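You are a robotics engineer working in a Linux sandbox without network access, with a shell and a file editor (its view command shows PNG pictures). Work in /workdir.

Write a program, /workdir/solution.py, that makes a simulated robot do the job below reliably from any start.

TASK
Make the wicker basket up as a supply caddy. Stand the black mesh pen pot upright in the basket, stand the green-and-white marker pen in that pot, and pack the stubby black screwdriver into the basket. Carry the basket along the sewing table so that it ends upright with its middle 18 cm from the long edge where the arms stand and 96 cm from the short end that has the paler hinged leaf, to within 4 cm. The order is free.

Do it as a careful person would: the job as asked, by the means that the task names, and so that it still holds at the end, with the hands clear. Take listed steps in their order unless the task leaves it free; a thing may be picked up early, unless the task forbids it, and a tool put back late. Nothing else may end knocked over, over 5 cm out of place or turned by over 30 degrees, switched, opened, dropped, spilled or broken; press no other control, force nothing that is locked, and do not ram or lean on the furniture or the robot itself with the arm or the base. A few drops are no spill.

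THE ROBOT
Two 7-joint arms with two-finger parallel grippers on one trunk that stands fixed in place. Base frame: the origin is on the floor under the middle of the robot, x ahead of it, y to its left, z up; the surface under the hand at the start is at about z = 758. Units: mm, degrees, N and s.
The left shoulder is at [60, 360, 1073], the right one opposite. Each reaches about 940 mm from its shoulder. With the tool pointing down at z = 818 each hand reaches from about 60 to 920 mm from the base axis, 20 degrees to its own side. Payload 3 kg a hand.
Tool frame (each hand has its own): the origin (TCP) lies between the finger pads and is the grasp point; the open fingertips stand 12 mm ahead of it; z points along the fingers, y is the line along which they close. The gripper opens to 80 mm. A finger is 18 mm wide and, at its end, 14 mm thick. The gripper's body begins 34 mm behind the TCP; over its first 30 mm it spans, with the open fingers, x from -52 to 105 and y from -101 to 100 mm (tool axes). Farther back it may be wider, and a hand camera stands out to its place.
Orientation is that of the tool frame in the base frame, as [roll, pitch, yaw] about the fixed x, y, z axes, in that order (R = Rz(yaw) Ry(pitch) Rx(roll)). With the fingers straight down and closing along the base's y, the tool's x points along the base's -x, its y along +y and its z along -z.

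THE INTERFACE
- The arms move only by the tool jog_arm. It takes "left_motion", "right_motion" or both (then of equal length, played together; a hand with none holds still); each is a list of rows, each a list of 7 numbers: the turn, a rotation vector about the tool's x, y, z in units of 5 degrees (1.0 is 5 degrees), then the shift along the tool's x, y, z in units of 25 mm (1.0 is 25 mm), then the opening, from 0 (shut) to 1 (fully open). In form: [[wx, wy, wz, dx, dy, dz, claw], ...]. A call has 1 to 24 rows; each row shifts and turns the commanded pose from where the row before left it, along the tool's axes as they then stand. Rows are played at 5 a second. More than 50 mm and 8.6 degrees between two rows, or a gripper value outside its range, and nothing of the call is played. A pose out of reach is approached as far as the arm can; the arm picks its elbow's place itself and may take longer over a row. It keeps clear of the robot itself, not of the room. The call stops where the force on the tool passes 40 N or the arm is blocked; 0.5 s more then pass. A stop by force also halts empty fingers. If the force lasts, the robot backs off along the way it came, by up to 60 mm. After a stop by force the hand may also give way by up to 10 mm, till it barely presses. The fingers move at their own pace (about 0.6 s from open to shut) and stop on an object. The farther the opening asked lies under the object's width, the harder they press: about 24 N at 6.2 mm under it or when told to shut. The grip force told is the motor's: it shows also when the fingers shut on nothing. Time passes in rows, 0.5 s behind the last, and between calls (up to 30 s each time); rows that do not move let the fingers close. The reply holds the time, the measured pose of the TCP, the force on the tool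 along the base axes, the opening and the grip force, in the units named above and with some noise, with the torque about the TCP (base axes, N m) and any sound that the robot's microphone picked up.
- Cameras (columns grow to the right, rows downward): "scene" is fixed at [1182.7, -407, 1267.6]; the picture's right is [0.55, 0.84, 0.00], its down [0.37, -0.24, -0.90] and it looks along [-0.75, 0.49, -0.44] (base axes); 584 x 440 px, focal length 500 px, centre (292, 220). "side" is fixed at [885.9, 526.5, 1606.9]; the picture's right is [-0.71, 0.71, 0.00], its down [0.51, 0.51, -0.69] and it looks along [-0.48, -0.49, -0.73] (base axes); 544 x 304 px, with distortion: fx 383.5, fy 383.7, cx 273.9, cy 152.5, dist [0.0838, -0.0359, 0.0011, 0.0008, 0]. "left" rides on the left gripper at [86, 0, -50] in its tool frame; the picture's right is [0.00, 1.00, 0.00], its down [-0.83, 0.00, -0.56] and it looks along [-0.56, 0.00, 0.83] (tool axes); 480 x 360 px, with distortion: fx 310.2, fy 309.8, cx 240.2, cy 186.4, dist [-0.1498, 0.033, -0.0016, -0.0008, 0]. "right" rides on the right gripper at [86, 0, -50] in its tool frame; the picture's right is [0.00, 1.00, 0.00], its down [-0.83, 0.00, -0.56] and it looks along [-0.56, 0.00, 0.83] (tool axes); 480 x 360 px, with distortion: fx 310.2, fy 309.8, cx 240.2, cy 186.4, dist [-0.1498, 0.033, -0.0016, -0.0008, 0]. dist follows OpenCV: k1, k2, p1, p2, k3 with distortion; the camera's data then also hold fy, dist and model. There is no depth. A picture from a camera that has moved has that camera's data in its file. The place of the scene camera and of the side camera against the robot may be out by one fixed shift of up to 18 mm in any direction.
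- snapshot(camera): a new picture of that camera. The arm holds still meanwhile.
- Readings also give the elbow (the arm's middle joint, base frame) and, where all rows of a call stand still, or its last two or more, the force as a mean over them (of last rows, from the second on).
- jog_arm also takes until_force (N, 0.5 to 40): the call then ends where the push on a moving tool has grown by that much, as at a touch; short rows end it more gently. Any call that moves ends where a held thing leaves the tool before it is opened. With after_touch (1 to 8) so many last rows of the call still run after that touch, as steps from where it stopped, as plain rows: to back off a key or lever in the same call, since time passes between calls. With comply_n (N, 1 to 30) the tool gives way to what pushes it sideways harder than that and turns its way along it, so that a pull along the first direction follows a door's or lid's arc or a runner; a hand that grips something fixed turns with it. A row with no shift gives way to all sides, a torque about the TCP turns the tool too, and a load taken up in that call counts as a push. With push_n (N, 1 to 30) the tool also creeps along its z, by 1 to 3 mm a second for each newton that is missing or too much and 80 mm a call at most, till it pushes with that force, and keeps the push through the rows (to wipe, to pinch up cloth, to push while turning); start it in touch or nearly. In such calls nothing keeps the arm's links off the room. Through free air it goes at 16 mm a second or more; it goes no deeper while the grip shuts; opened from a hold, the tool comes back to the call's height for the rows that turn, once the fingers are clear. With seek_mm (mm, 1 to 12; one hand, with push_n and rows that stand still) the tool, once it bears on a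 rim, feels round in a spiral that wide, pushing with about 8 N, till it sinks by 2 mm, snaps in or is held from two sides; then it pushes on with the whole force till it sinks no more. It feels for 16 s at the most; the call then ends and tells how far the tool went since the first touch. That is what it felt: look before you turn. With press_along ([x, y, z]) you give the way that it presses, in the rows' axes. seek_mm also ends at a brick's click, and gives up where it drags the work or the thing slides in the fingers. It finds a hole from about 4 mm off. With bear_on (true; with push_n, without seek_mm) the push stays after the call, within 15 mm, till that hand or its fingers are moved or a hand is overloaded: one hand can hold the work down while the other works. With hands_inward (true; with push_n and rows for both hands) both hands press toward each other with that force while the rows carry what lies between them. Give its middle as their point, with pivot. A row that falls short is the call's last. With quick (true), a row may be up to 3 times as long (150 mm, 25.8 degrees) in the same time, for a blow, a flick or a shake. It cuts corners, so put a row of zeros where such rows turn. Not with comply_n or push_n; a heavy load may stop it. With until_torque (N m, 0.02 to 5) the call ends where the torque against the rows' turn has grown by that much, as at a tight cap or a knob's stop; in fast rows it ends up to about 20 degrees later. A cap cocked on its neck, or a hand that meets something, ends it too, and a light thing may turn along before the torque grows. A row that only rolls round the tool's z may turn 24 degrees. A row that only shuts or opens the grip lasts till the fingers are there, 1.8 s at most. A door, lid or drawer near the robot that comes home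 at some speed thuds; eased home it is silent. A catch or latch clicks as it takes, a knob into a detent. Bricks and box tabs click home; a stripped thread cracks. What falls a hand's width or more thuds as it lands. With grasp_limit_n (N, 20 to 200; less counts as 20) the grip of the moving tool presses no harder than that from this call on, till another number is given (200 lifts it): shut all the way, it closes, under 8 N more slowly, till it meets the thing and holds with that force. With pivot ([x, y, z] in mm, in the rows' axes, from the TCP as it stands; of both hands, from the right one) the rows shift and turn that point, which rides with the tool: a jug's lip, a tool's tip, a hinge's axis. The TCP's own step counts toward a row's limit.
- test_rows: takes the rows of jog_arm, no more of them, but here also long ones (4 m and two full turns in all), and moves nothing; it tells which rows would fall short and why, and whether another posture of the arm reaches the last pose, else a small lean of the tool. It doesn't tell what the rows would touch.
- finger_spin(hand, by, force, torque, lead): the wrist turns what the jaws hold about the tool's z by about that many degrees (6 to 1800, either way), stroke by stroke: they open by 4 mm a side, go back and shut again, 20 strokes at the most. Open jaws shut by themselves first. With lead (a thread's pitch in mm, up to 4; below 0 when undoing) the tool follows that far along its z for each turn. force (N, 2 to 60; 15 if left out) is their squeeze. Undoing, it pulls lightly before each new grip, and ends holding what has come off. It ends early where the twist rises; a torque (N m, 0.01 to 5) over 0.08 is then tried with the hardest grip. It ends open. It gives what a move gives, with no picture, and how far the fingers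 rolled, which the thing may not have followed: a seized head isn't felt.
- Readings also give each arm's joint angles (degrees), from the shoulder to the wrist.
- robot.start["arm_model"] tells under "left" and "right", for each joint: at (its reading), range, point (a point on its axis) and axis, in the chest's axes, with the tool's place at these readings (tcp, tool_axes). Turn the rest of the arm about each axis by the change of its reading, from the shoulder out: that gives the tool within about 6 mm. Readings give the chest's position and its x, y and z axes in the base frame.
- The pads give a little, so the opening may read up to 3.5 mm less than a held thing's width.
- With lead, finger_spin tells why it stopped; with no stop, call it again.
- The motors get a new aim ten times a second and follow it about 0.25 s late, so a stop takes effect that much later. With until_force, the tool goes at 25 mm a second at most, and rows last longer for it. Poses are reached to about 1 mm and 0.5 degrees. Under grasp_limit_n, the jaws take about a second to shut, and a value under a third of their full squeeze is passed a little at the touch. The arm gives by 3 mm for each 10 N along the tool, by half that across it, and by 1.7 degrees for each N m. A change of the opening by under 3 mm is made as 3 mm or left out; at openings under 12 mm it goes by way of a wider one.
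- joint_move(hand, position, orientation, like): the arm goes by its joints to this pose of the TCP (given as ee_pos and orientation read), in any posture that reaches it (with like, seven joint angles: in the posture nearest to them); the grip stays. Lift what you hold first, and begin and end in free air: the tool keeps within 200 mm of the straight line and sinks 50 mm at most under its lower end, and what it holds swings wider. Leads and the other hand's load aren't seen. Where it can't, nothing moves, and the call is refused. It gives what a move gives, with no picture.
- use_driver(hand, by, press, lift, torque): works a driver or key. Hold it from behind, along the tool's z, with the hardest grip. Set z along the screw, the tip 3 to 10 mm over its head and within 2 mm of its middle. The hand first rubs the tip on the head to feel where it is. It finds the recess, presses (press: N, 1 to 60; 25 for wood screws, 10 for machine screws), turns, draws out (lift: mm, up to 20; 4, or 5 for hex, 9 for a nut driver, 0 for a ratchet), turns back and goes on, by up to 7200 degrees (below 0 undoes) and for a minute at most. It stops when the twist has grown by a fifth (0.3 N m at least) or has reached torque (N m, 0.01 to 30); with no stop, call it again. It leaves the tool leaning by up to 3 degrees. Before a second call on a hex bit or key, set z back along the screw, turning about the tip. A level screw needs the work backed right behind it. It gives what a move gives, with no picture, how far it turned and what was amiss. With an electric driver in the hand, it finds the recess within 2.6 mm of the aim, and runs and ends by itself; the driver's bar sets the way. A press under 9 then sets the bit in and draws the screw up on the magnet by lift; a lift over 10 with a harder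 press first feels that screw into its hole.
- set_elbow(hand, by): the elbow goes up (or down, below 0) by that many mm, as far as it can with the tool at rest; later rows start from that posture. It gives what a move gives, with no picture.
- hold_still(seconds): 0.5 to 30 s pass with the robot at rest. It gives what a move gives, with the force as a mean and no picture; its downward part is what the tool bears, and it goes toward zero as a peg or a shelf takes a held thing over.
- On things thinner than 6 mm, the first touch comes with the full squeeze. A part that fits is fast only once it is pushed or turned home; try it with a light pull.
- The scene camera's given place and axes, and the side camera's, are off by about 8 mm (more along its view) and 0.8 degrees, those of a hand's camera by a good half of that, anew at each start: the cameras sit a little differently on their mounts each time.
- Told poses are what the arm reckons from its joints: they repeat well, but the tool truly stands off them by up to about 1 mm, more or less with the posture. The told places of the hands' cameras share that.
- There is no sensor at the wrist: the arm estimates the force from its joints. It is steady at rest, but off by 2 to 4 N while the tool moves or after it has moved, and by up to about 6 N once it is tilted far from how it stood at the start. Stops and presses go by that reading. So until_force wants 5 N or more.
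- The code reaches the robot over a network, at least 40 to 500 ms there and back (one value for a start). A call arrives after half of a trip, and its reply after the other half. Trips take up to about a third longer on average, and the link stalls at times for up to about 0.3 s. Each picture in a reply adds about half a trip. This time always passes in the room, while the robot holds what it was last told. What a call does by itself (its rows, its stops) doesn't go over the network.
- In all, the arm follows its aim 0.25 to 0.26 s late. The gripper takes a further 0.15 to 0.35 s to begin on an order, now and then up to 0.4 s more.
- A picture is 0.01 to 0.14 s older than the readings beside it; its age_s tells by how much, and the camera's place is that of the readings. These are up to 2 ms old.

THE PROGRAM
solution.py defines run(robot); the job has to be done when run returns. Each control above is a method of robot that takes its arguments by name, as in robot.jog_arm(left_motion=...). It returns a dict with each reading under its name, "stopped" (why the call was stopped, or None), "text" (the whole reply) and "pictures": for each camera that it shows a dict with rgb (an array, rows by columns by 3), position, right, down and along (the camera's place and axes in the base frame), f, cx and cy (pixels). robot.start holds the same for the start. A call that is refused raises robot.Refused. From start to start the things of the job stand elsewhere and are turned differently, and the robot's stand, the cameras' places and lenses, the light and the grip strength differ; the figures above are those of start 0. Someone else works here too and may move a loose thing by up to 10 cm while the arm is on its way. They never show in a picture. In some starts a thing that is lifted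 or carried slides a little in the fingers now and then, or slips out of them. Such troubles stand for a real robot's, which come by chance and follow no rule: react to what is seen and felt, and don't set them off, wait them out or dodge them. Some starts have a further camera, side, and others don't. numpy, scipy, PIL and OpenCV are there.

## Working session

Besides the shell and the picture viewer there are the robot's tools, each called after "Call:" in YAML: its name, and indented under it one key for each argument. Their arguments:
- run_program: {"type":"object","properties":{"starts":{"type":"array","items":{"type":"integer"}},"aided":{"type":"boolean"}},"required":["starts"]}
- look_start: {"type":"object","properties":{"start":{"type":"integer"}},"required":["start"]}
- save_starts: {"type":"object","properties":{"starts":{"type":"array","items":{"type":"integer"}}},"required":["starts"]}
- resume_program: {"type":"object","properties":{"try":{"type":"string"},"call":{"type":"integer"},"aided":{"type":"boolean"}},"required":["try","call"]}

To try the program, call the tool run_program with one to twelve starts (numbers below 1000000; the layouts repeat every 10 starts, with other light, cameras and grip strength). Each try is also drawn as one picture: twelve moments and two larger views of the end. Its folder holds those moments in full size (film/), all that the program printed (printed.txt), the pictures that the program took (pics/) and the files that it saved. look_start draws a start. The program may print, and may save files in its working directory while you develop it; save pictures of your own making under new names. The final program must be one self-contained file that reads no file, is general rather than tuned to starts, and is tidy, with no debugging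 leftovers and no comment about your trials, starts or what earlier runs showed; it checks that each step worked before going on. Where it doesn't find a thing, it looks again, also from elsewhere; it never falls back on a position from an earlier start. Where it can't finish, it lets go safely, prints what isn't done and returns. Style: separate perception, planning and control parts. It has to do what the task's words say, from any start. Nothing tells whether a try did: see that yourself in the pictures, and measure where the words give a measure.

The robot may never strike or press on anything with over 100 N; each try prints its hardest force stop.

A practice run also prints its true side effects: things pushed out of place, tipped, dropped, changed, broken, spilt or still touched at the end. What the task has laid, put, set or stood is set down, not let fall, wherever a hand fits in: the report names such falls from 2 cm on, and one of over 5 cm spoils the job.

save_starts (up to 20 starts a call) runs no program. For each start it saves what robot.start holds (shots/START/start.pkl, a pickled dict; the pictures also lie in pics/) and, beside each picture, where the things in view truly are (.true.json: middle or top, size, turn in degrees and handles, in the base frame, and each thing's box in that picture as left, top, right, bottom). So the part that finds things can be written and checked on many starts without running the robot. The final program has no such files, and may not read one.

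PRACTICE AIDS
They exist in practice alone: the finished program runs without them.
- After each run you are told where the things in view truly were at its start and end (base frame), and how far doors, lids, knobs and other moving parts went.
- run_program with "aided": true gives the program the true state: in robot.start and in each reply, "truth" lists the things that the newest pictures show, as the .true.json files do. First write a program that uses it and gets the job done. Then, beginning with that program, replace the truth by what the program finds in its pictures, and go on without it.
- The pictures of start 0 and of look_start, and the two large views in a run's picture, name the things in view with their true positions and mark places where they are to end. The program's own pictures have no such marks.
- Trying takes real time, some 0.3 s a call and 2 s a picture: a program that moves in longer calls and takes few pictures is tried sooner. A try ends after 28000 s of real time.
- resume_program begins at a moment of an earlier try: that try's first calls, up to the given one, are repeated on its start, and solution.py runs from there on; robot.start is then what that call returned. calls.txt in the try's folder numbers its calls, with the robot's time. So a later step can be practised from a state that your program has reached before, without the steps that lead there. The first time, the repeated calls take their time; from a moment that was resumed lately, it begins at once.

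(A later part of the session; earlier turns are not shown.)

```bash
cd /workdir; wc -l dev/src/*.py; cat dev/src/00_models.py
```

```text
  232 dev/src/00_models.py
  392 dev/src/10_perception.py
  358 dev/src/20_planning.py
  133 dev/src/30_control.py
  380 dev/src/40_task.py
 1495 total
"""Make up the wicker basket as a supply caddy and carry it to its place on the sewing table.

The screwdriver is laid in the basket, the pen pot is stood beside it, the marker is stood in
the pot, and both hands carry the basket. Everything is found with the hand cameras, and each
step is chosen from a fresh look at the work, so a step that failed is simply done again.

Lengths are in mm and angles in degrees, in the base frame. A tool pose is the array
[x, y, z, heading, pitch, roll]: with the fingers down, the camera side of the hand faces
`heading`; a positive pitch lifts that side.
"""
from collections import Counter
from contextlib import suppress
from dataclasses import dataclass, replace

import cv2
import numpy as np
from scipy.ndimage import map_coordinates
from scipy.spatial.transform import Rotation

# ======================================================================================
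# Models: the job, the things and the robot
# ======================================================================================

TABLE_Z = 758.0
GOAL = (180.0, 960.0)          # the basket's middle, from the long edge and from the leaf's end
GOAL_SLACK = 28.0              # of the 40 mm allowed; the rest covers the error of measuring
TABLE_LENGTH = 1720.0
MACHINE_FROM, MACHINE_HEIGHT = 490.0, 260.0    # the sewing machine, behind the long edge

BASKET, POT, MARKER, DRIVER = "basket", "pen pot", "marker", "screwdriver"
BASKET_RIM = np.array([159.0, 109.0])          # outer half sizes
BASKET_FOOT = np.array([149.0, 97.0])
BASKET_HEIGHT, BASKET_FLOOR, BASKET_WALL, BASKET_CORNER = 100.0, 8.0, 13.0, 32.0
POT_RADIUS, POT_HEIGHT, POT_FLOOR, POT_WALL = 40.0, 98.0, 7.0, 3.5
MARKER_HALF, MARKER_CAP_FROM, MARKER_TAIL_TO = 67.5, 18.5, -59.5
CAP_RADIUS, BARREL_RADIUS, HANDLE_RADIUS = 9.5, 8.5, 17.0
RODS = {MARKER: [(-58.0, 58.0, CAP_RADIUS)],   # capsules along the axis: from, to, radius
        DRIVER: [(-5.0, 20.0, HANDLE_RADIUS), (20.0, 70.0, 3.5)]}
LYING_HEIGHT = {MARKER: 9.0, DRIVER: 16.0, POT: POT_RADIUS}

HANDS = ("left", "right")
SIDE = {"left": 1.0, "right": -1.0}
OTHER = {"left": "right", "right": "left"}
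SHOULDER = {hand: np.array([60.0, 360.0 * SIDE[hand], 1073.0]) for hand in HANDS}
CAMERA_AT = np.array([86.0, 0.0, -50.0])       # in the tool frame
CAMERA_TILT = 34.0                             # the pitch at which a hand camera looks straight down
WRIST_BEHIND, WRIST_OFFSET, WRIST_TWIST = 207.0, 88.0, 155.0
ARM_FOLDED, ARM_STRETCH = 230.0, 705.0         # from the shoulder to the wrist
FULL_OPENING, FINGER_WIDTH = 80.0, 18.0
FINGER_EDGES = np.array([[(3, -11.7), (8.5, -6.5)], [(9.5, -6), (9.5, 9.4)], [(9.5, 9.4), (14.4, 9.4)],    # of its white part:
                         [(14.4, 9.4), (14.4, -6)], [(16, -6.5), (23, -17)]])       # behind the pad's face, and tool z
UP = np.array([0.0, 0.0, 1.0])


class Setback(Exception):
    """A step did not go as planned; the work has to be looked at anew."""


def unit(degrees):
    """Level unit vectors for the given headings."""
    angle = np.radians(degrees)
    return np.stack([np.cos(angle), np.sin(angle), np.zeros_like(angle)], axis=-1)


def heading_of(vector):
    return np.degrees(np.arctan2(vector[..., 1], vector[..., 0]))


def wrapped(degrees, period=360.0):
    return (degrees + period / 2) % period - period / 2


def length(vectors):
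    return np.linalg.norm(vectors, axis=-1)


def normalised(vectors):
    return vectors / np.maximum(length(vectors), 1e-9)[..., None]


def grid(*ranges):
    """All combinations of the given values, one per row."""
    return np.stack(np.meshgrid(*ranges, indexing="ij"), axis=-1).reshape(-1, len(ranges)).astype(float)


def at_height(points, z):
    points = np.asarray(points, float)
    return np.concatenate([points[..., :2], np.broadcast_to(z, points.shape[:-1])[..., None]], axis=-1)


def tool_axes(poses):
    """Rotation matrices of tool poses; their columns are the tool's x, y and z."""
    poses = np.asarray(poses, float)
    angles = np.stack([180.0 + poses[..., 5], -poses[..., 4], poses[..., 3]], axis=-1)
    matrices = Rotation.from_euler("xyz", angles.reshape(-1, 3), degrees=True).as_matrix()
    return matrices.reshape(poses.shape[:-1] + (3, 3))


def shifted(poses, offset):
    poses = np.array(poses, float)
    poses[..., :3] += offset
    return poses


def box_distance(points, half):
    """Signed distance of level points from a rectangle with the basket's round corners."""
    excess = np.abs(points) - (half - BASKET_CORNER)
    return length(np.maximum(excess, 0)) + np.minimum(excess.max(axis=-1), 0) - BASKET_CORNER


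@dataclass(frozen=True, eq=False)
class Thing:
    """A thing's pose. Basket: middle of its foot, long side. Pot: middle of its base, toward the
    mouth. Marker: middle, toward the cap. Screwdriver: middle of the grip, toward the tip."""
    kind: str
    origin: np.ndarray
    axis: np.ndarray
    score: float = 1.0

    @property
    def upright(self):
        return abs(self.axis[2]) > 0.7

    def level_coordinates(self, points):
        """The points along and across the thing's level axis."""
        return (points - self.origin) @ np.stack([self.axis, np.cross(UP, self.axis)], axis=1)

    def covers(self, points, margin=0.0):
        """Whether the points lie over the basket's foot."""
        return box_distance(self.level_coordinates(points), BASKET_FOOT) < margin

    def distance(self, points):
        """Distance of the points from the thing; the basket's floor counts as part of the table."""
        offset = points - self.origin
        if self.kind == BASKET:
            rise = np.clip(offset[..., 2:] / (BASKET_HEIGHT - 15), 0, 1)
            middle = BASKET_FOOT + (BASKET_RIM - BASKET_FOOT) * rise - BASKET_WALL / 2
            beside = np.abs(box_distance(self.level_coordinates(points), middle))
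            above = np.maximum(offset[..., 2] - BASKET_HEIGHT + BASKET_WALL / 2, 0)
            return np.hypot(beside, above) - BASKET_WALL / 2
        along = offset @ self.axis
        radial = length(offset - along[..., None] * self.axis)
        if self.kind == POT:
            beyond = along - np.clip(along, 0, POT_HEIGHT)
            return np.hypot(radial - POT_RADIUS + POT_WALL / 2, beyond) - POT_WALL / 2
        return np.min([np.hypot(radial, along - np.clip(along, start, end)) - radius
                       for start, end, radius in RODS[self.kind]], axis=0)

    def spheres(self):
        """Rows of centre and radius that stand for a small thing in checks for room."""
        if self.kind == POT:
            first = normalised(np.cross(self.axis, [0.3, 1.0, 0.1]))
            ring = unit(np.arange(0, 360, 20.0))[:, :2] @ np.stack([first, np.cross(self.axis, first)])
            centres = np.concatenate([self.origin + ring * (POT_RADIUS - 6) + self.axis * along
                                      for along in np.linspace(6, POT_HEIGHT - 6, 5)])
            return np.c_[centres, np.full(len(centres), 6.0)]
        return np.array([[*(self.origin + self.axis * along), radius]
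                         for start, end, radius in RODS[self.kind] for along in np.linspace(start, end, 9)])

    def seen_from(self, pose):
        """The thing in the frame of a tool at this pose."""
        axes = tool_axes(pose)
        return replace(self, origin=(self.origin - pose[:3]) @ axes, axis=self.axis @ axes)

    def carried_to(self, pose):
        """A thing given in the tool frame, in the base frame."""
        axes = tool_axes(pose)
        return replace(self, origin=pose[:3] + axes @ self.origin, axis=axes @ self.axis)


def far_end(marker):
    """The end of a held marker that points away from the fingers, in the tool frame."""
    return marker.origin + marker.axis * MARKER_HALF * np.sign(marker.origin @ marker.axis)


def displacement(before, after):
    """How far a thing has moved; for the basket, how far its ends have."""
    shift = length(after.origin - before.origin)
    if before.kind != BASKET:
        return shift
    return shift + np.radians(abs(wrapped(heading_of(after.axis) - heading_of(before.axis), 180))) * BASKET_RIM[0] / 2


@dataclass(frozen=True, eq=False)
class Table:
    """The corner where the long edge by the arms meets the leaf's end, and the way inward."""
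    corner: np.ndarray
    inward: np.ndarray

    def place(self, from_edge, from_end):
        return (self.corner + np.multiply.outer(from_edge, self.inward)
                + np.multiply.outer(from_end, np.cross(self.inward, UP)))

    def spots(self, spacing):
        """Points all over the part of the table that is in front of the sewing machine."""
        return self.place(*grid(np.arange(0, MACHINE_FROM - 50, spacing), np.arange(0, TABLE_LENGTH, spacing)).T)

    def coordinates(self, points):
        offset = points - self.corner
        return offset @ self.inward, offset @ np.cross(self.inward, UP)

    def in_front(self, points):
        """Whether the points lie over the table, in front of the sewing machine."""
        from_edge = self.coordinates(points)[0]
        return (from_edge > 0) & (from_edge < MACHINE_FROM - 50)

    def machine_distance(self, points):
        return np.maximum(MACHINE_FROM - self.coordinates(points)[0], points[..., 2] - TABLE_Z - MACHINE_HEIGHT)


def hand_spheres(opening):
    """Rows of centre and radius, in the tool frame, that stand for a hand and its wrist."""
    gap = opening / 2
    finger = np.vstack([grid([-4, 4], [gap + 5, gap + 9], [7, -2], [5]),
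                        grid([-4, 4], [gap + 7, gap + 19], [-13, -25], [6])])
    return np.vstack([finger, finger * [1, -1, 1, 1],
                      grid([-18, 0, 18], np.linspace(-93, 93, 13), [-42, -66, -92], [8]),
                      grid([-44], [-12, 12], [-42, -60, -78], [8]),
                      [[92, 0, -60, 23], [72, 0, -78, 10], [55, 0, -92, 10],
                       [0, 0, -130, 48], [0, 0, -170, 50], [0, 0, -WRIST_BEHIND, 62]]])


def is_finger(spheres):
    return spheres[:, 2] > -30


def placed_spheres(spheres, poses):
    """Centres in the base frame of spheres that ride with the tool, for each pose."""
    poses = np.asarray(poses, float)
    return poses[..., None, :3] + spheres[:, :3] @ np.swapaxes(tool_axes(poses), -1, -2)
```

```bash
cd /workdir; cat dev/src/10_perception.py
```

```text
# ======================================================================================
# Perception: a thing's outline is laid over colour maps of the pictures and moved till it fits
# ======================================================================================

SURE = {"table": 0.45, BASKET: 0.4, POT: 0.45, MARKER: 0.45, DRIVER: 0.6, "marker in pot": 0.3, "held marker": 0.5}
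ALL_ROUND = np.arange(0.0, 180.0, 10.0)        # the headings that a basket can have


def ramp(values, zero, one):
    return np.clip((values - zero) / (one - zero), 0, 1)


def log_colours(rgb):
    """Logarithms of the colour channels, and of red and blue against green."""
    logs = np.log(cv2.GaussianBlur(rgb.astype(np.float32), (0, 0), 0.8) + 6)
    return logs, logs[..., 0] - logs[..., 1], logs[..., 2] - logs[..., 1]


def wood_tint(rgb):
    """Red and blue against green of the table's wood: the reddest large area of a picture."""
    _, red, blue = log_colours(rgb)
    warm = (blue < -0.15) & (red > 0.1)
    wood = warm & (np.abs(red - np.percentile(red[warm], 75)) < 0.08)
    return float(np.median(red[wood])), float(np.median(blue[wood]))


class View:
    """One picture with its camera, as maps of how much each pixel looks like each material."""

    def __init__(self, picture, tint, camera_shift=0.0, robot_spheres=np.empty((0, 4))):
        self.position = np.asarray(picture["position"], float) + camera_shift
        self.axes = np.array([picture["right"], picture["down"], picture["along"]], float)
        self.focal = picture["f"], picture.get("fy", picture["f"])
        self.centre = picture["cx"], picture["cy"]
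        self.dist = picture.get("dist", np.zeros(5))

        logs, red, blue = log_colours(picture["rgb"])
        red, blue = red - tint[0], blue - tint[1]
        yellow = -(red + 1.16 * blue)
        grey = np.minimum(ramp(blue, 0.05, 0.3), ramp(blue, 0.85, 0.6)) * ramp(red, -0.8, -0.65)
        warm = (blue < 0.15) & (red > -0.35)
        light = logs[..., 1] - np.median(logs[..., 1][warm] if warm.mean() > 0.02 else logs[..., 1])
        self.maps = {
            "wood": ramp(red, -0.27, -0.12) * ramp(blue, 0.35, 0.2) * ramp(red, 0.35, 0.2),
            "wicker": np.minimum(ramp(yellow, 0.06, 0.18), ramp(yellow, 0.55, 0.4)) * ramp(blue, 0.3, 0.18),
            "black": grey * ramp(light, 0.55, 0.15),
            "white": grey * ramp(light, 0.0, 0.5),
            "green": ramp(red, -0.52, -0.75) * ramp(blue, 0.4, 0.22) * ramp(blue, -0.45, -0.3),
            "r": logs[..., 0].copy(), "g": logs[..., 1].copy(), "b": logs[..., 2].copy()}
        hidden = self._hidden_by(robot_spheres, red.shape)
        for values in self.maps.values():
            values[hidden] = np.nan

    def _hidden_by(self, spheres, shape):
        mask = np.zeros(shape, np.uint8)
        columns, rows = self.project(spheres[:, :3])
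        radii = self.focal[0] * spheres[:, 3] / np.maximum((spheres[:, :3] - self.position) @ self.axes[2], 1)
        for column, row, radius in zip(columns, rows, radii):
            if abs(column) + abs(row) < 2000:
                cv2.circle(mask, (int(column), int(row)), int(radius), 1, -1)
        return mask > 0

    def project(self, points):
        """Columns and rows of the points; those behind the camera land far outside."""
        local = (points - self.position) @ self.axes.T
        depth = np.maximum(local[..., 2], 1e-3)
        x, y = np.clip(local[..., 0] / depth, -9, 9), np.clip(local[..., 1] / depth, -9, 9)
        k1, k2, p1, p2, k3 = self.dist
        r2 = x * x + y * y
        gain = 1 + r2 * (k1 + r2 * (k2 + r2 * k3))
        column = self.centre[0] + self.focal[0] * (x * gain + 2 * p1 * x * y + p2 * (r2 + 2 * x * x))
        row = self.centre[1] + self.focal[1] * (y * gain + p1 * (r2 + 2 * y * y) + 2 * p2 * x * y)
        return np.where((r2 < 2.5) & (local[..., 2] > 20), column, -1e4), row

    def sample(self, material, points):
        """The map's values at the points; NaN where they are not in sight."""
        columns, rows = self.project(points)
        return map_coordinates(self.maps[material], [rows, columns], order=1, cval=np.nan)

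    def contrast(self, material, inner, outer, needed=0.7):
        """How much more of the material the inner probes meet than their outer partners."""
        return mean_in_sight(self.sample(material, inner) - self.sample(material, outer), needed)


def mean_in_sight(values, needed):
    """Mean over the last axis, marked down where less than the needed share is in sight."""
    return np.nansum(values, axis=-1) / np.maximum(np.isfinite(values).sum(axis=-1), needed * values.shape[-1])


def best_fit(score, seeds, steps, keep=5):
    """The parameters with the highest score, and that score, climbing from the best seeds."""
    if not len(seeds):
        return np.zeros(len(steps)), 0.0
    values = np.concatenate([score(seeds[i:i + 2000]) for i in range(0, len(seeds), 2000)])
    moves = grid(*[[0, -1, 1]] * len(steps)) * steps
    fits = []
    for parameters in seeds[np.argsort(-values)[:keep]]:
        for scale in (1.0, 0.5, 0.25, 0.125):
            for _ in range(8):
                trials = parameters + moves * scale
                values = score(trials)
                parameters = trials[values.argmax()]
                if values.argmax() == 0:
                    break
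        fits.append((parameters, float(values.max())))
    return max(fits, key=lambda fit: fit[1])


def find_camera_shift(view, pose, opening):
    """How far a hand camera sits from its told place, in the tool frame, going by where the white
    fingers are in its picture."""
    starts, ends = FINGER_EDGES[:, 0], FINGER_EDGES[:, 1]
    outward = normalised(ends - starts)[:, ::-1] * [-1, 1]
    on_edges = np.linspace(starts, ends, 6)[1:-1] + [opening / 2, 0]

    def probes(way):
        points = np.concatenate([on_edges + way * gap * outward for gap in (0.5, 1.4)]).reshape(-1, 2)
        return np.vstack([np.c_[np.full(len(points), FINGER_WIDTH / 2), points * [finger, 1]] for finger in (-1, 1)])

    def score(shifts):
        inner, outer = (np.exp(view.sample("g", pose[:3] + (probes(way) - shifts[:, None]) @ tool_axes(pose).T)) for way in (-1, 1))
        return mean_in_sight(np.tanh((inner - outer) / 100), 0.7)

    return best_fit(score, grid(*[np.arange(-15, 15.1, 1.25)] * 3), [0.8] * 3)[0]


def find_table(views):
    """The table's corner at the end that has the pale leaf, or None."""
    def probes(corners, offsets):
        inward = unit(corners[:, 2])[:, None]
        offsets = np.asarray(offsets, float)
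        return (at_height(corners, TABLE_Z)[:, None] + offsets[:, :1] * inward
                + offsets[:, 1:] * np.cross(inward, UP))

    def score(edge_length, depths):
        edge = [((depth, along), (-depth, along)) for along in np.arange(40, edge_length, 25) for depth in depths]
        end = [((across, depth), (across, -depth)) for across in np.arange(40, 290, 15) for depth in depths]

        def contrast(corners, pairs):
            inner, outer = (probes(corners, side) for side in zip(*pairs))
            steps = [view.sample("wood", inner) - view.sample("wood", outer) for view in views]
            return mean_in_sight(np.concatenate(steps, axis=-1), 0.5 / len(views))

        return lambda corners: (contrast(corners, edge) + contrast(corners, end)) / 2

    seeds = grid(np.arange(300, 650, 16), np.arange(450, 1100, 16), np.arange(-15, 16, 3))
    rough, _ = best_fit(score(600, [14]), seeds, [8, 8, 1.5])
    corner, quality = best_fit(score(1400, [3, 6, 12]), rough + grid([0], [0], np.arange(-3, 3.1, 0.5)), [4, 4, 0.3], keep=2)
    on_leaf = probes(corner[None], grid(np.arange(350, 450, 15), np.arange(50, 230, 15)))
    leaf = max(mean_in_sight(view.sample("wicker", on_leaf), 0.1)[0] for view in views)
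    if quality < SURE["table"] or leaf < 0.15:
        return None
    return Table(at_height(corner, TABLE_Z), unit(corner[2]))


def basket_fit(view, poses, widths, needed=0.5):
    """How well wicker fills the outline that a basket at each (x, y, heading) would have."""
    outward = unit(np.r_[np.repeat([0, 180], 9), np.repeat([90, 270], 13), 45, 135, 225, 315].astype(float))[:, :2]
    spread = np.r_[np.tile(np.linspace(-1, 1, 9), 2), np.tile(np.linspace(-1, 1, 13), 2), np.zeros(4)]
    sign = np.where(np.abs(outward) > 0.1, np.sign(outward), spread[:, None])
    frames = np.stack([unit(poses[:, 2]), unit(poses[:, 2] + 90)], axis=1)
    rim_z = TABLE_Z + BASKET_HEIGHT - BASKET_WALL / 2
    rim, foot = (at_height(poses, z)[:, None] + (sign * (half - BASKET_CORNER) + outward * BASKET_CORNER) @ frames
                 for half, z in ((BASKET_RIM, rim_z), (BASKET_FOOT, TABLE_Z + 5)))
    normals = outward @ frames
    foot = view.position + (foot - view.position) * (view.position[2] - rim_z) / (view.position[2] - TABLE_Z - 5)
    outline = np.where(((foot - rim) * normals).sum(axis=-1, keepdims=True) > 0, foot, rim)
    inner, outer = (np.concatenate([outline + normals * side * width for width in widths], axis=1) for side in (-1, 1))
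    return view.contrast("wicker", inner, outer, needed)


def find_basket(view, spots, headings):
    """The basket that fits best, with its middle near one of the spots."""
    seeds = np.c_[np.repeat(spots[:, :2], len(headings), axis=0), np.tile(headings, len(spots))]
    rough, _ = best_fit(lambda poses: basket_fit(view, poses, (10, 24)), seeds, [10, 10, 4], keep=3)
    pose, quality = best_fit(lambda poses: basket_fit(view, poses, (2.5, 5, 9)), rough[None], [4, 4, 1.5])
    return Thing(BASKET, at_height(pose, TABLE_Z), unit(pose[2]), quality)


def rim_in_place(views, basket):
    """Whether close views, each of a part of the rim, show the basket's outline where it should be."""
    pose = np.r_[basket.origin[:2], heading_of(basket.axis)]
    poses = pose + grid(np.arange(-110, 111, 5), np.arange(-110, 111, 5), [0])
    fits = sum(basket_fit(view, poses, (4, 10), needed=0.1) for view in views)
    return fits[length(poses - pose) <= 12].max() > 0.85 * fits.max()


def rod_probes(view, origins, axes, stations):
    """Points at (along, across) on rods, across being the way their outline is seen from the view.
    A third number is the radius of an end face, which lengthens the outline in a slanted view."""
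    stations = np.array([(*station, 0.0)[:3] for station in stations])
    across = np.cross(axes, normalised(origins - view.position))
    slant = np.sqrt(1 / np.maximum(length(across) ** 2, 0.3) - 1 + 1e-9)
    along = stations[:, 0] + slant[:, None] * stations[:, 2] * np.sign(stations[:, 0])
    return origins[:, None] + along[..., None] * axes[:, None] + stations[:, 1:2] * normalised(across)[:, None]


def rod_contrast(view, origins, axes, material, pairs, needed=0.7):
    inner, outer = (rod_probes(view, origins, axes, side) for side in zip(*pairs))
    return view.contrast(material, inner, outer, needed)


def flanks(alongs, inner, outer):
    return [((along, side * inner), (along, side * outer)) for along in alongs for side in (-1, 1)]


def marker_fit(view, origins, axes):
    """How well a green cap and a white barrel lie where each of these markers has them."""
    cap = flanks(np.arange(24, 64, 6), 5.5, 13.5) + [((63, 0), (73, 0)), ((23, 0), (13, 0))] * 2
    barrel = flanks(np.arange(-54, 13, 8), 5, 12.5) + [((-55, 0), (-64, 0)), ((12, 0), (23, 0))] * 2
    parts = [rod_contrast(view, origins, axes, "green", cap, 0.5), rod_contrast(view, origins, axes, "white", barrel, 0.5)]
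    return (np.min(parts, axis=0) + np.mean(parts, axis=0)) / 2


def driver_fit(view, origins, axes):
    """How well a black grip with a thin shaft lies where each of these screwdrivers has them."""
    sides = flanks([-12, -4, 4, 12], 13.5, 22) + flanks([-8, 8], 5, 30) + flanks([20, 27], 9.5, 19)
    butt = [((-20 + gap, across, 15), (-20 - gap, across, 15)) for gap in (2.5, 5, 10) for across in (-6, 0, 6)]
    front = [((31 - gap, across, 3), (31 + gap, across, 3)) for gap in (2.5, 5, 10) for across in (-7.5, 7.5)]
    grip = [rod_contrast(view, origins, axes, "black", pairs) for pairs in (sides[::2], sides[1::2], butt, front)]
    shaft = sum(rod_contrast(view, origins, axes, material, flanks(np.arange(44, 72, 4), 0.5, 8), 0.4)
                for material in ("black", "white"))
    return 0.3 * np.min(grip, axis=0) + 0.45 * np.average(grip, axis=0, weights=[2, 2, 1, 1]) + 0.25 * shaft.clip(max=1)


def pot_fit(view, origins, axes):
    """How well a solid base and a thin rim lie where each of these pots has them."""
    first = normalised(np.cross(axes, [0.013, 0.007, 1.0]))
    circle = unit(np.arange(0, 360, 12.0))
    radial = circle[:, :1] * first[:, None] + circle[:, 1:2] * np.cross(axes, first)[:, None]
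    tangent = np.cross(axes[:, None], radial)

    def ring(along, radius):
        points = (origins + axes * along)[:, None] + radial * radius
        across = normalised(np.cross(tangent, points - view.position))
        return points, across * np.sign((across * radial).sum(axis=-1, keepdims=True))

    def off_axis(points, along):
        """How far from the pot's axis the lines of sight through the points cross that level."""
        centres, rays = (origins + axes * along - view.position)[:, None], points - view.position
        share = (centres * axes[:, None]).sum(axis=-1) / ((rays * axes[:, None]).sum(axis=-1) + 1e-9)
        return length(rays * share[..., None] - centres)

    def contrast(pairs):
        """Outer probes that meet another solid part of the pot tell nothing."""
        inner, outer = (np.concatenate(side, axis=1) for side in zip(*pairs))
        on_pot = ((off_axis(outer, POT_FLOOR) < POT_RADIUS + 3)
                  | (np.abs(off_axis(outer, POT_HEIGHT - 3) - POT_RADIUS + 2) < 4))
        return mean_in_sight(np.where(on_pot, np.nan, view.sample("black", inner) - view.sample("black", outer)), 0.4)

    rim, across = ring(POT_HEIGHT - 2, POT_RADIUS - 1.5)
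    ridge = contrast([(rim, rim + across * gap) for gap in (-6, 6)])
    base, across = ring(POT_FLOOR, POT_RADIUS)
    disc = contrast([(base - across * inner, base + across * outer) for inner, outer in ((3, 5), (6, 10), (14, 17))])
    return (np.minimum(ridge, disc) + ridge + disc) / 3


def support_height(points, basket):
    """Height of what lies under the points: the basket's floor or the table."""
    return TABLE_Z + BASKET_FLOOR * basket.covers(at_height(points, TABLE_Z))


def behind_wall(view, points, basket):
    """Whether a wall of the basket stands between the camera and the points."""
    share = (TABLE_Z + BASKET_HEIGHT - points[..., 2:]) / (view.position[2] - points[..., 2:])
    at_rim = points + (view.position - points) * share
    return (box_distance(basket.level_coordinates(at_rim), BASKET_RIM) < 0) != basket.covers(points)


def find_resting(view, kind, spots, basket):
    """The marker, screwdriver or pot that fits best, resting near one of the spots."""
    fit, material, anchor, spread = {MARKER: (marker_fit, "green", 43.0, 2.0), DRIVER: (driver_fit, "black", 0.0, 6.0),
                                     POT: (pot_fit, "black", 0.0, 25.0)}[kind]

    def lying(poses):
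        axes = unit(poses[:, 2])
        return at_height(poses, support_height(poses, basket) + LYING_HEIGHT[kind]) - anchor * axes, axes

    def standing(poses):
        return at_height(poses, support_height(poses, basket)), np.tile(UP, (len(poses), 1))

    def search(posture, height, headings, steps):
        points = at_height(spots, support_height(spots, basket) + height)
        patch = view.sample(material, points[:, None] + unit(np.arange(0, 360, 60.0)) * spread)
        likely = spots[(mean_in_sight(patch, 0.5) > 0.4) & ~behind_wall(view, points, basket)]
        seeds = np.c_[np.repeat(likely[:, :2], len(headings), axis=0), np.tile(headings, len(likely))]
        pose, quality = best_fit(lambda poses: fit(view, *posture(poses)), seeds, steps)
        origins, axes = posture(pose[None])
        return Thing(kind, origins[0], axes[0], quality)

    if kind == POT:
        pot = search(standing, POT_FLOOR, [0.0], [4, 4, 0])
        if pot.score > SURE[POT]:
            return pot
        spread = 0.0
    return search(lying, LYING_HEIGHT[kind], np.arange(0, 360, 10.0), [4, 4, 5])


def find_marker_in_pot(view, pot):
    """The marker that fits best among those standing in the pot."""
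    depth = POT_HEIGHT - POT_FLOOR
    play = POT_RADIUS - POT_WALL - BARREL_RADIUS + 2

    def posture(rests, cap_up):
        """Rows of where the marker meets the pot's floor and where it passes the mouth."""
        foot = pot.origin + at_height(rests[:, :2], POT_FLOOR + 2)
        rising = normalised(at_height(rests[:, 2:] - rests[:, :2], depth))
        return foot + rising * MARKER_HALF, rising * cap_up

    def inside(rests):
        return np.maximum(length(rests[:, :2]), length(rests[:, 2:])) <= play

    seeds = grid(*[np.arange(-28, 29, 7)] * 4)
    markers = []
    for cap_up in (-1, 1):
        rest, quality = best_fit(lambda rests: marker_fit(view, *posture(rests, cap_up)) * inside(rests),
                                 seeds[inside(seeds)], [4] * 4)
        origins, axes = posture(rest[None], cap_up)
        markers.append(Thing(MARKER, origins[0], axes[0], quality))
    return max(markers, key=sureness)


def sureness(thing):
    """Above zero for a fit that is good enough to be the thing."""
    return thing.score - SURE["marker in pot" if thing.kind == MARKER and thing.upright else thing.kind]


def find_thing(view, kind, spots, known):
    """What fits best near the spots, given the other things that are known."""
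    if kind == BASKET:
        return find_basket(view, spots[::9], ALL_ROUND)
    pot = known.get(POT)
    if kind == POT or not (pot and pot.upright):
        return find_resting(view, kind, spots, known[BASKET])
    in_pot = length((spots - pot.origin)[:, :2]) < POT_RADIUS + 8
    fits = [find_resting(view, kind, spots[~in_pot], known[BASKET])]
    if kind == MARKER and in_pot.any():
        fits.append(find_marker_in_pot(view, pot))
    return max(fits, key=sureness)


def find_near(view, kind, point, radius, table, known):
    """What fits best within the radius of the point."""
    spots = at_height(point[:2] + grid(*[np.arange(-radius, radius + 1, 6)] * 2), TABLE_Z)
    thing = find_thing(view, kind, spots[table.in_front(spots)], known)
    if kind == BASKET and thing.axis @ known[BASKET].axis < 0:
        return replace(thing, axis=-thing.axis)
    return thing


def find_held_marker(view, pose, expected):
    """The marker in the fingers, in the tool frame. Its width in the picture gives its distance."""
    axes = tool_axes(pose)
    way = np.sign(expected.origin @ expected.axis)       # +1: the cap points away from the fingers
    stations = np.r_[np.arange(-56, 14, 4.0), np.arange(22, 66, 4.0)]
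    radii = np.where(stations > MARKER_CAP_FROM, CAP_RADIUS, BARREL_RADIUS)
    edges = [np.vstack([np.c_[stations, side * (radii + gap)] for side in (-1, 1)]) for gap in (-0.9, 0.9)]
    joint = [((MARKER_CAP_FROM + gap, across), (MARKER_CAP_FROM - gap, across)) for gap in (1, 3, 7) for across in (-4, 0, 4)]

    def posture(holds):
        """Rows of slope, reach of the middle, offset in the fingers' plane, offset and skew across it."""
        slope = np.radians(holds[:, 0])
        outward = normalised(np.c_[np.cos(slope), np.radians(holds[:, 4]), np.sin(slope)])
        beside = np.c_[-np.sin(slope), np.zeros(len(holds)), np.cos(slope)]
        return outward * holds[:, 1:2] + beside * holds[:, 2:3] + holds[:, 3:4] * [0, 1, 0], outward * way

    def in_base(holds):
        origins, directions = posture(holds)
        return pose[:3] + origins @ axes.T, directions @ axes.T

    def score(holds):
        origins, directions = in_base(holds)
        inner, outer = (rod_probes(view, origins, directions, side) for side in edges)
        step = sum(np.abs(view.sample(colour, inner) - view.sample(colour, outer)) for colour in "rgb")
        outline = mean_in_sight(np.tanh(step / 0.8), 0.4)
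        body = rod_probes(view, origins, directions, np.c_[stations, np.zeros(len(stations))])
        green = view.sample("green", body)
        colours = mean_in_sight(np.where(stations > MARKER_CAP_FROM, green, 1 - green), 0.4)
        return (2 * outline + colours + rod_contrast(view, origins, directions, "green", joint)) / 4

    seeds = grid(np.arange(-8, 125, 6), np.arange(30, 67, 6), [-6, 0, 6, 12], np.arange(-7, 7.1, 1), [0])
    hold, quality = best_fit(score, seeds, [3, 2, 2, 0.6, 0.8], keep=6)
    origins, directions = posture(hold[None] * [1, 1, 1, 0, 0])
    return Thing(MARKER, origins[0], directions[0], quality)


def clutter_at(view, points):
    """From 0 to 1, how surely something other than the basket covers the table at the points."""
    points = at_height(points, TABLE_Z)
    return np.nan_to_num(1 - view.sample("wood", points) - view.sample("wicker", points)).clip(min=0)
```

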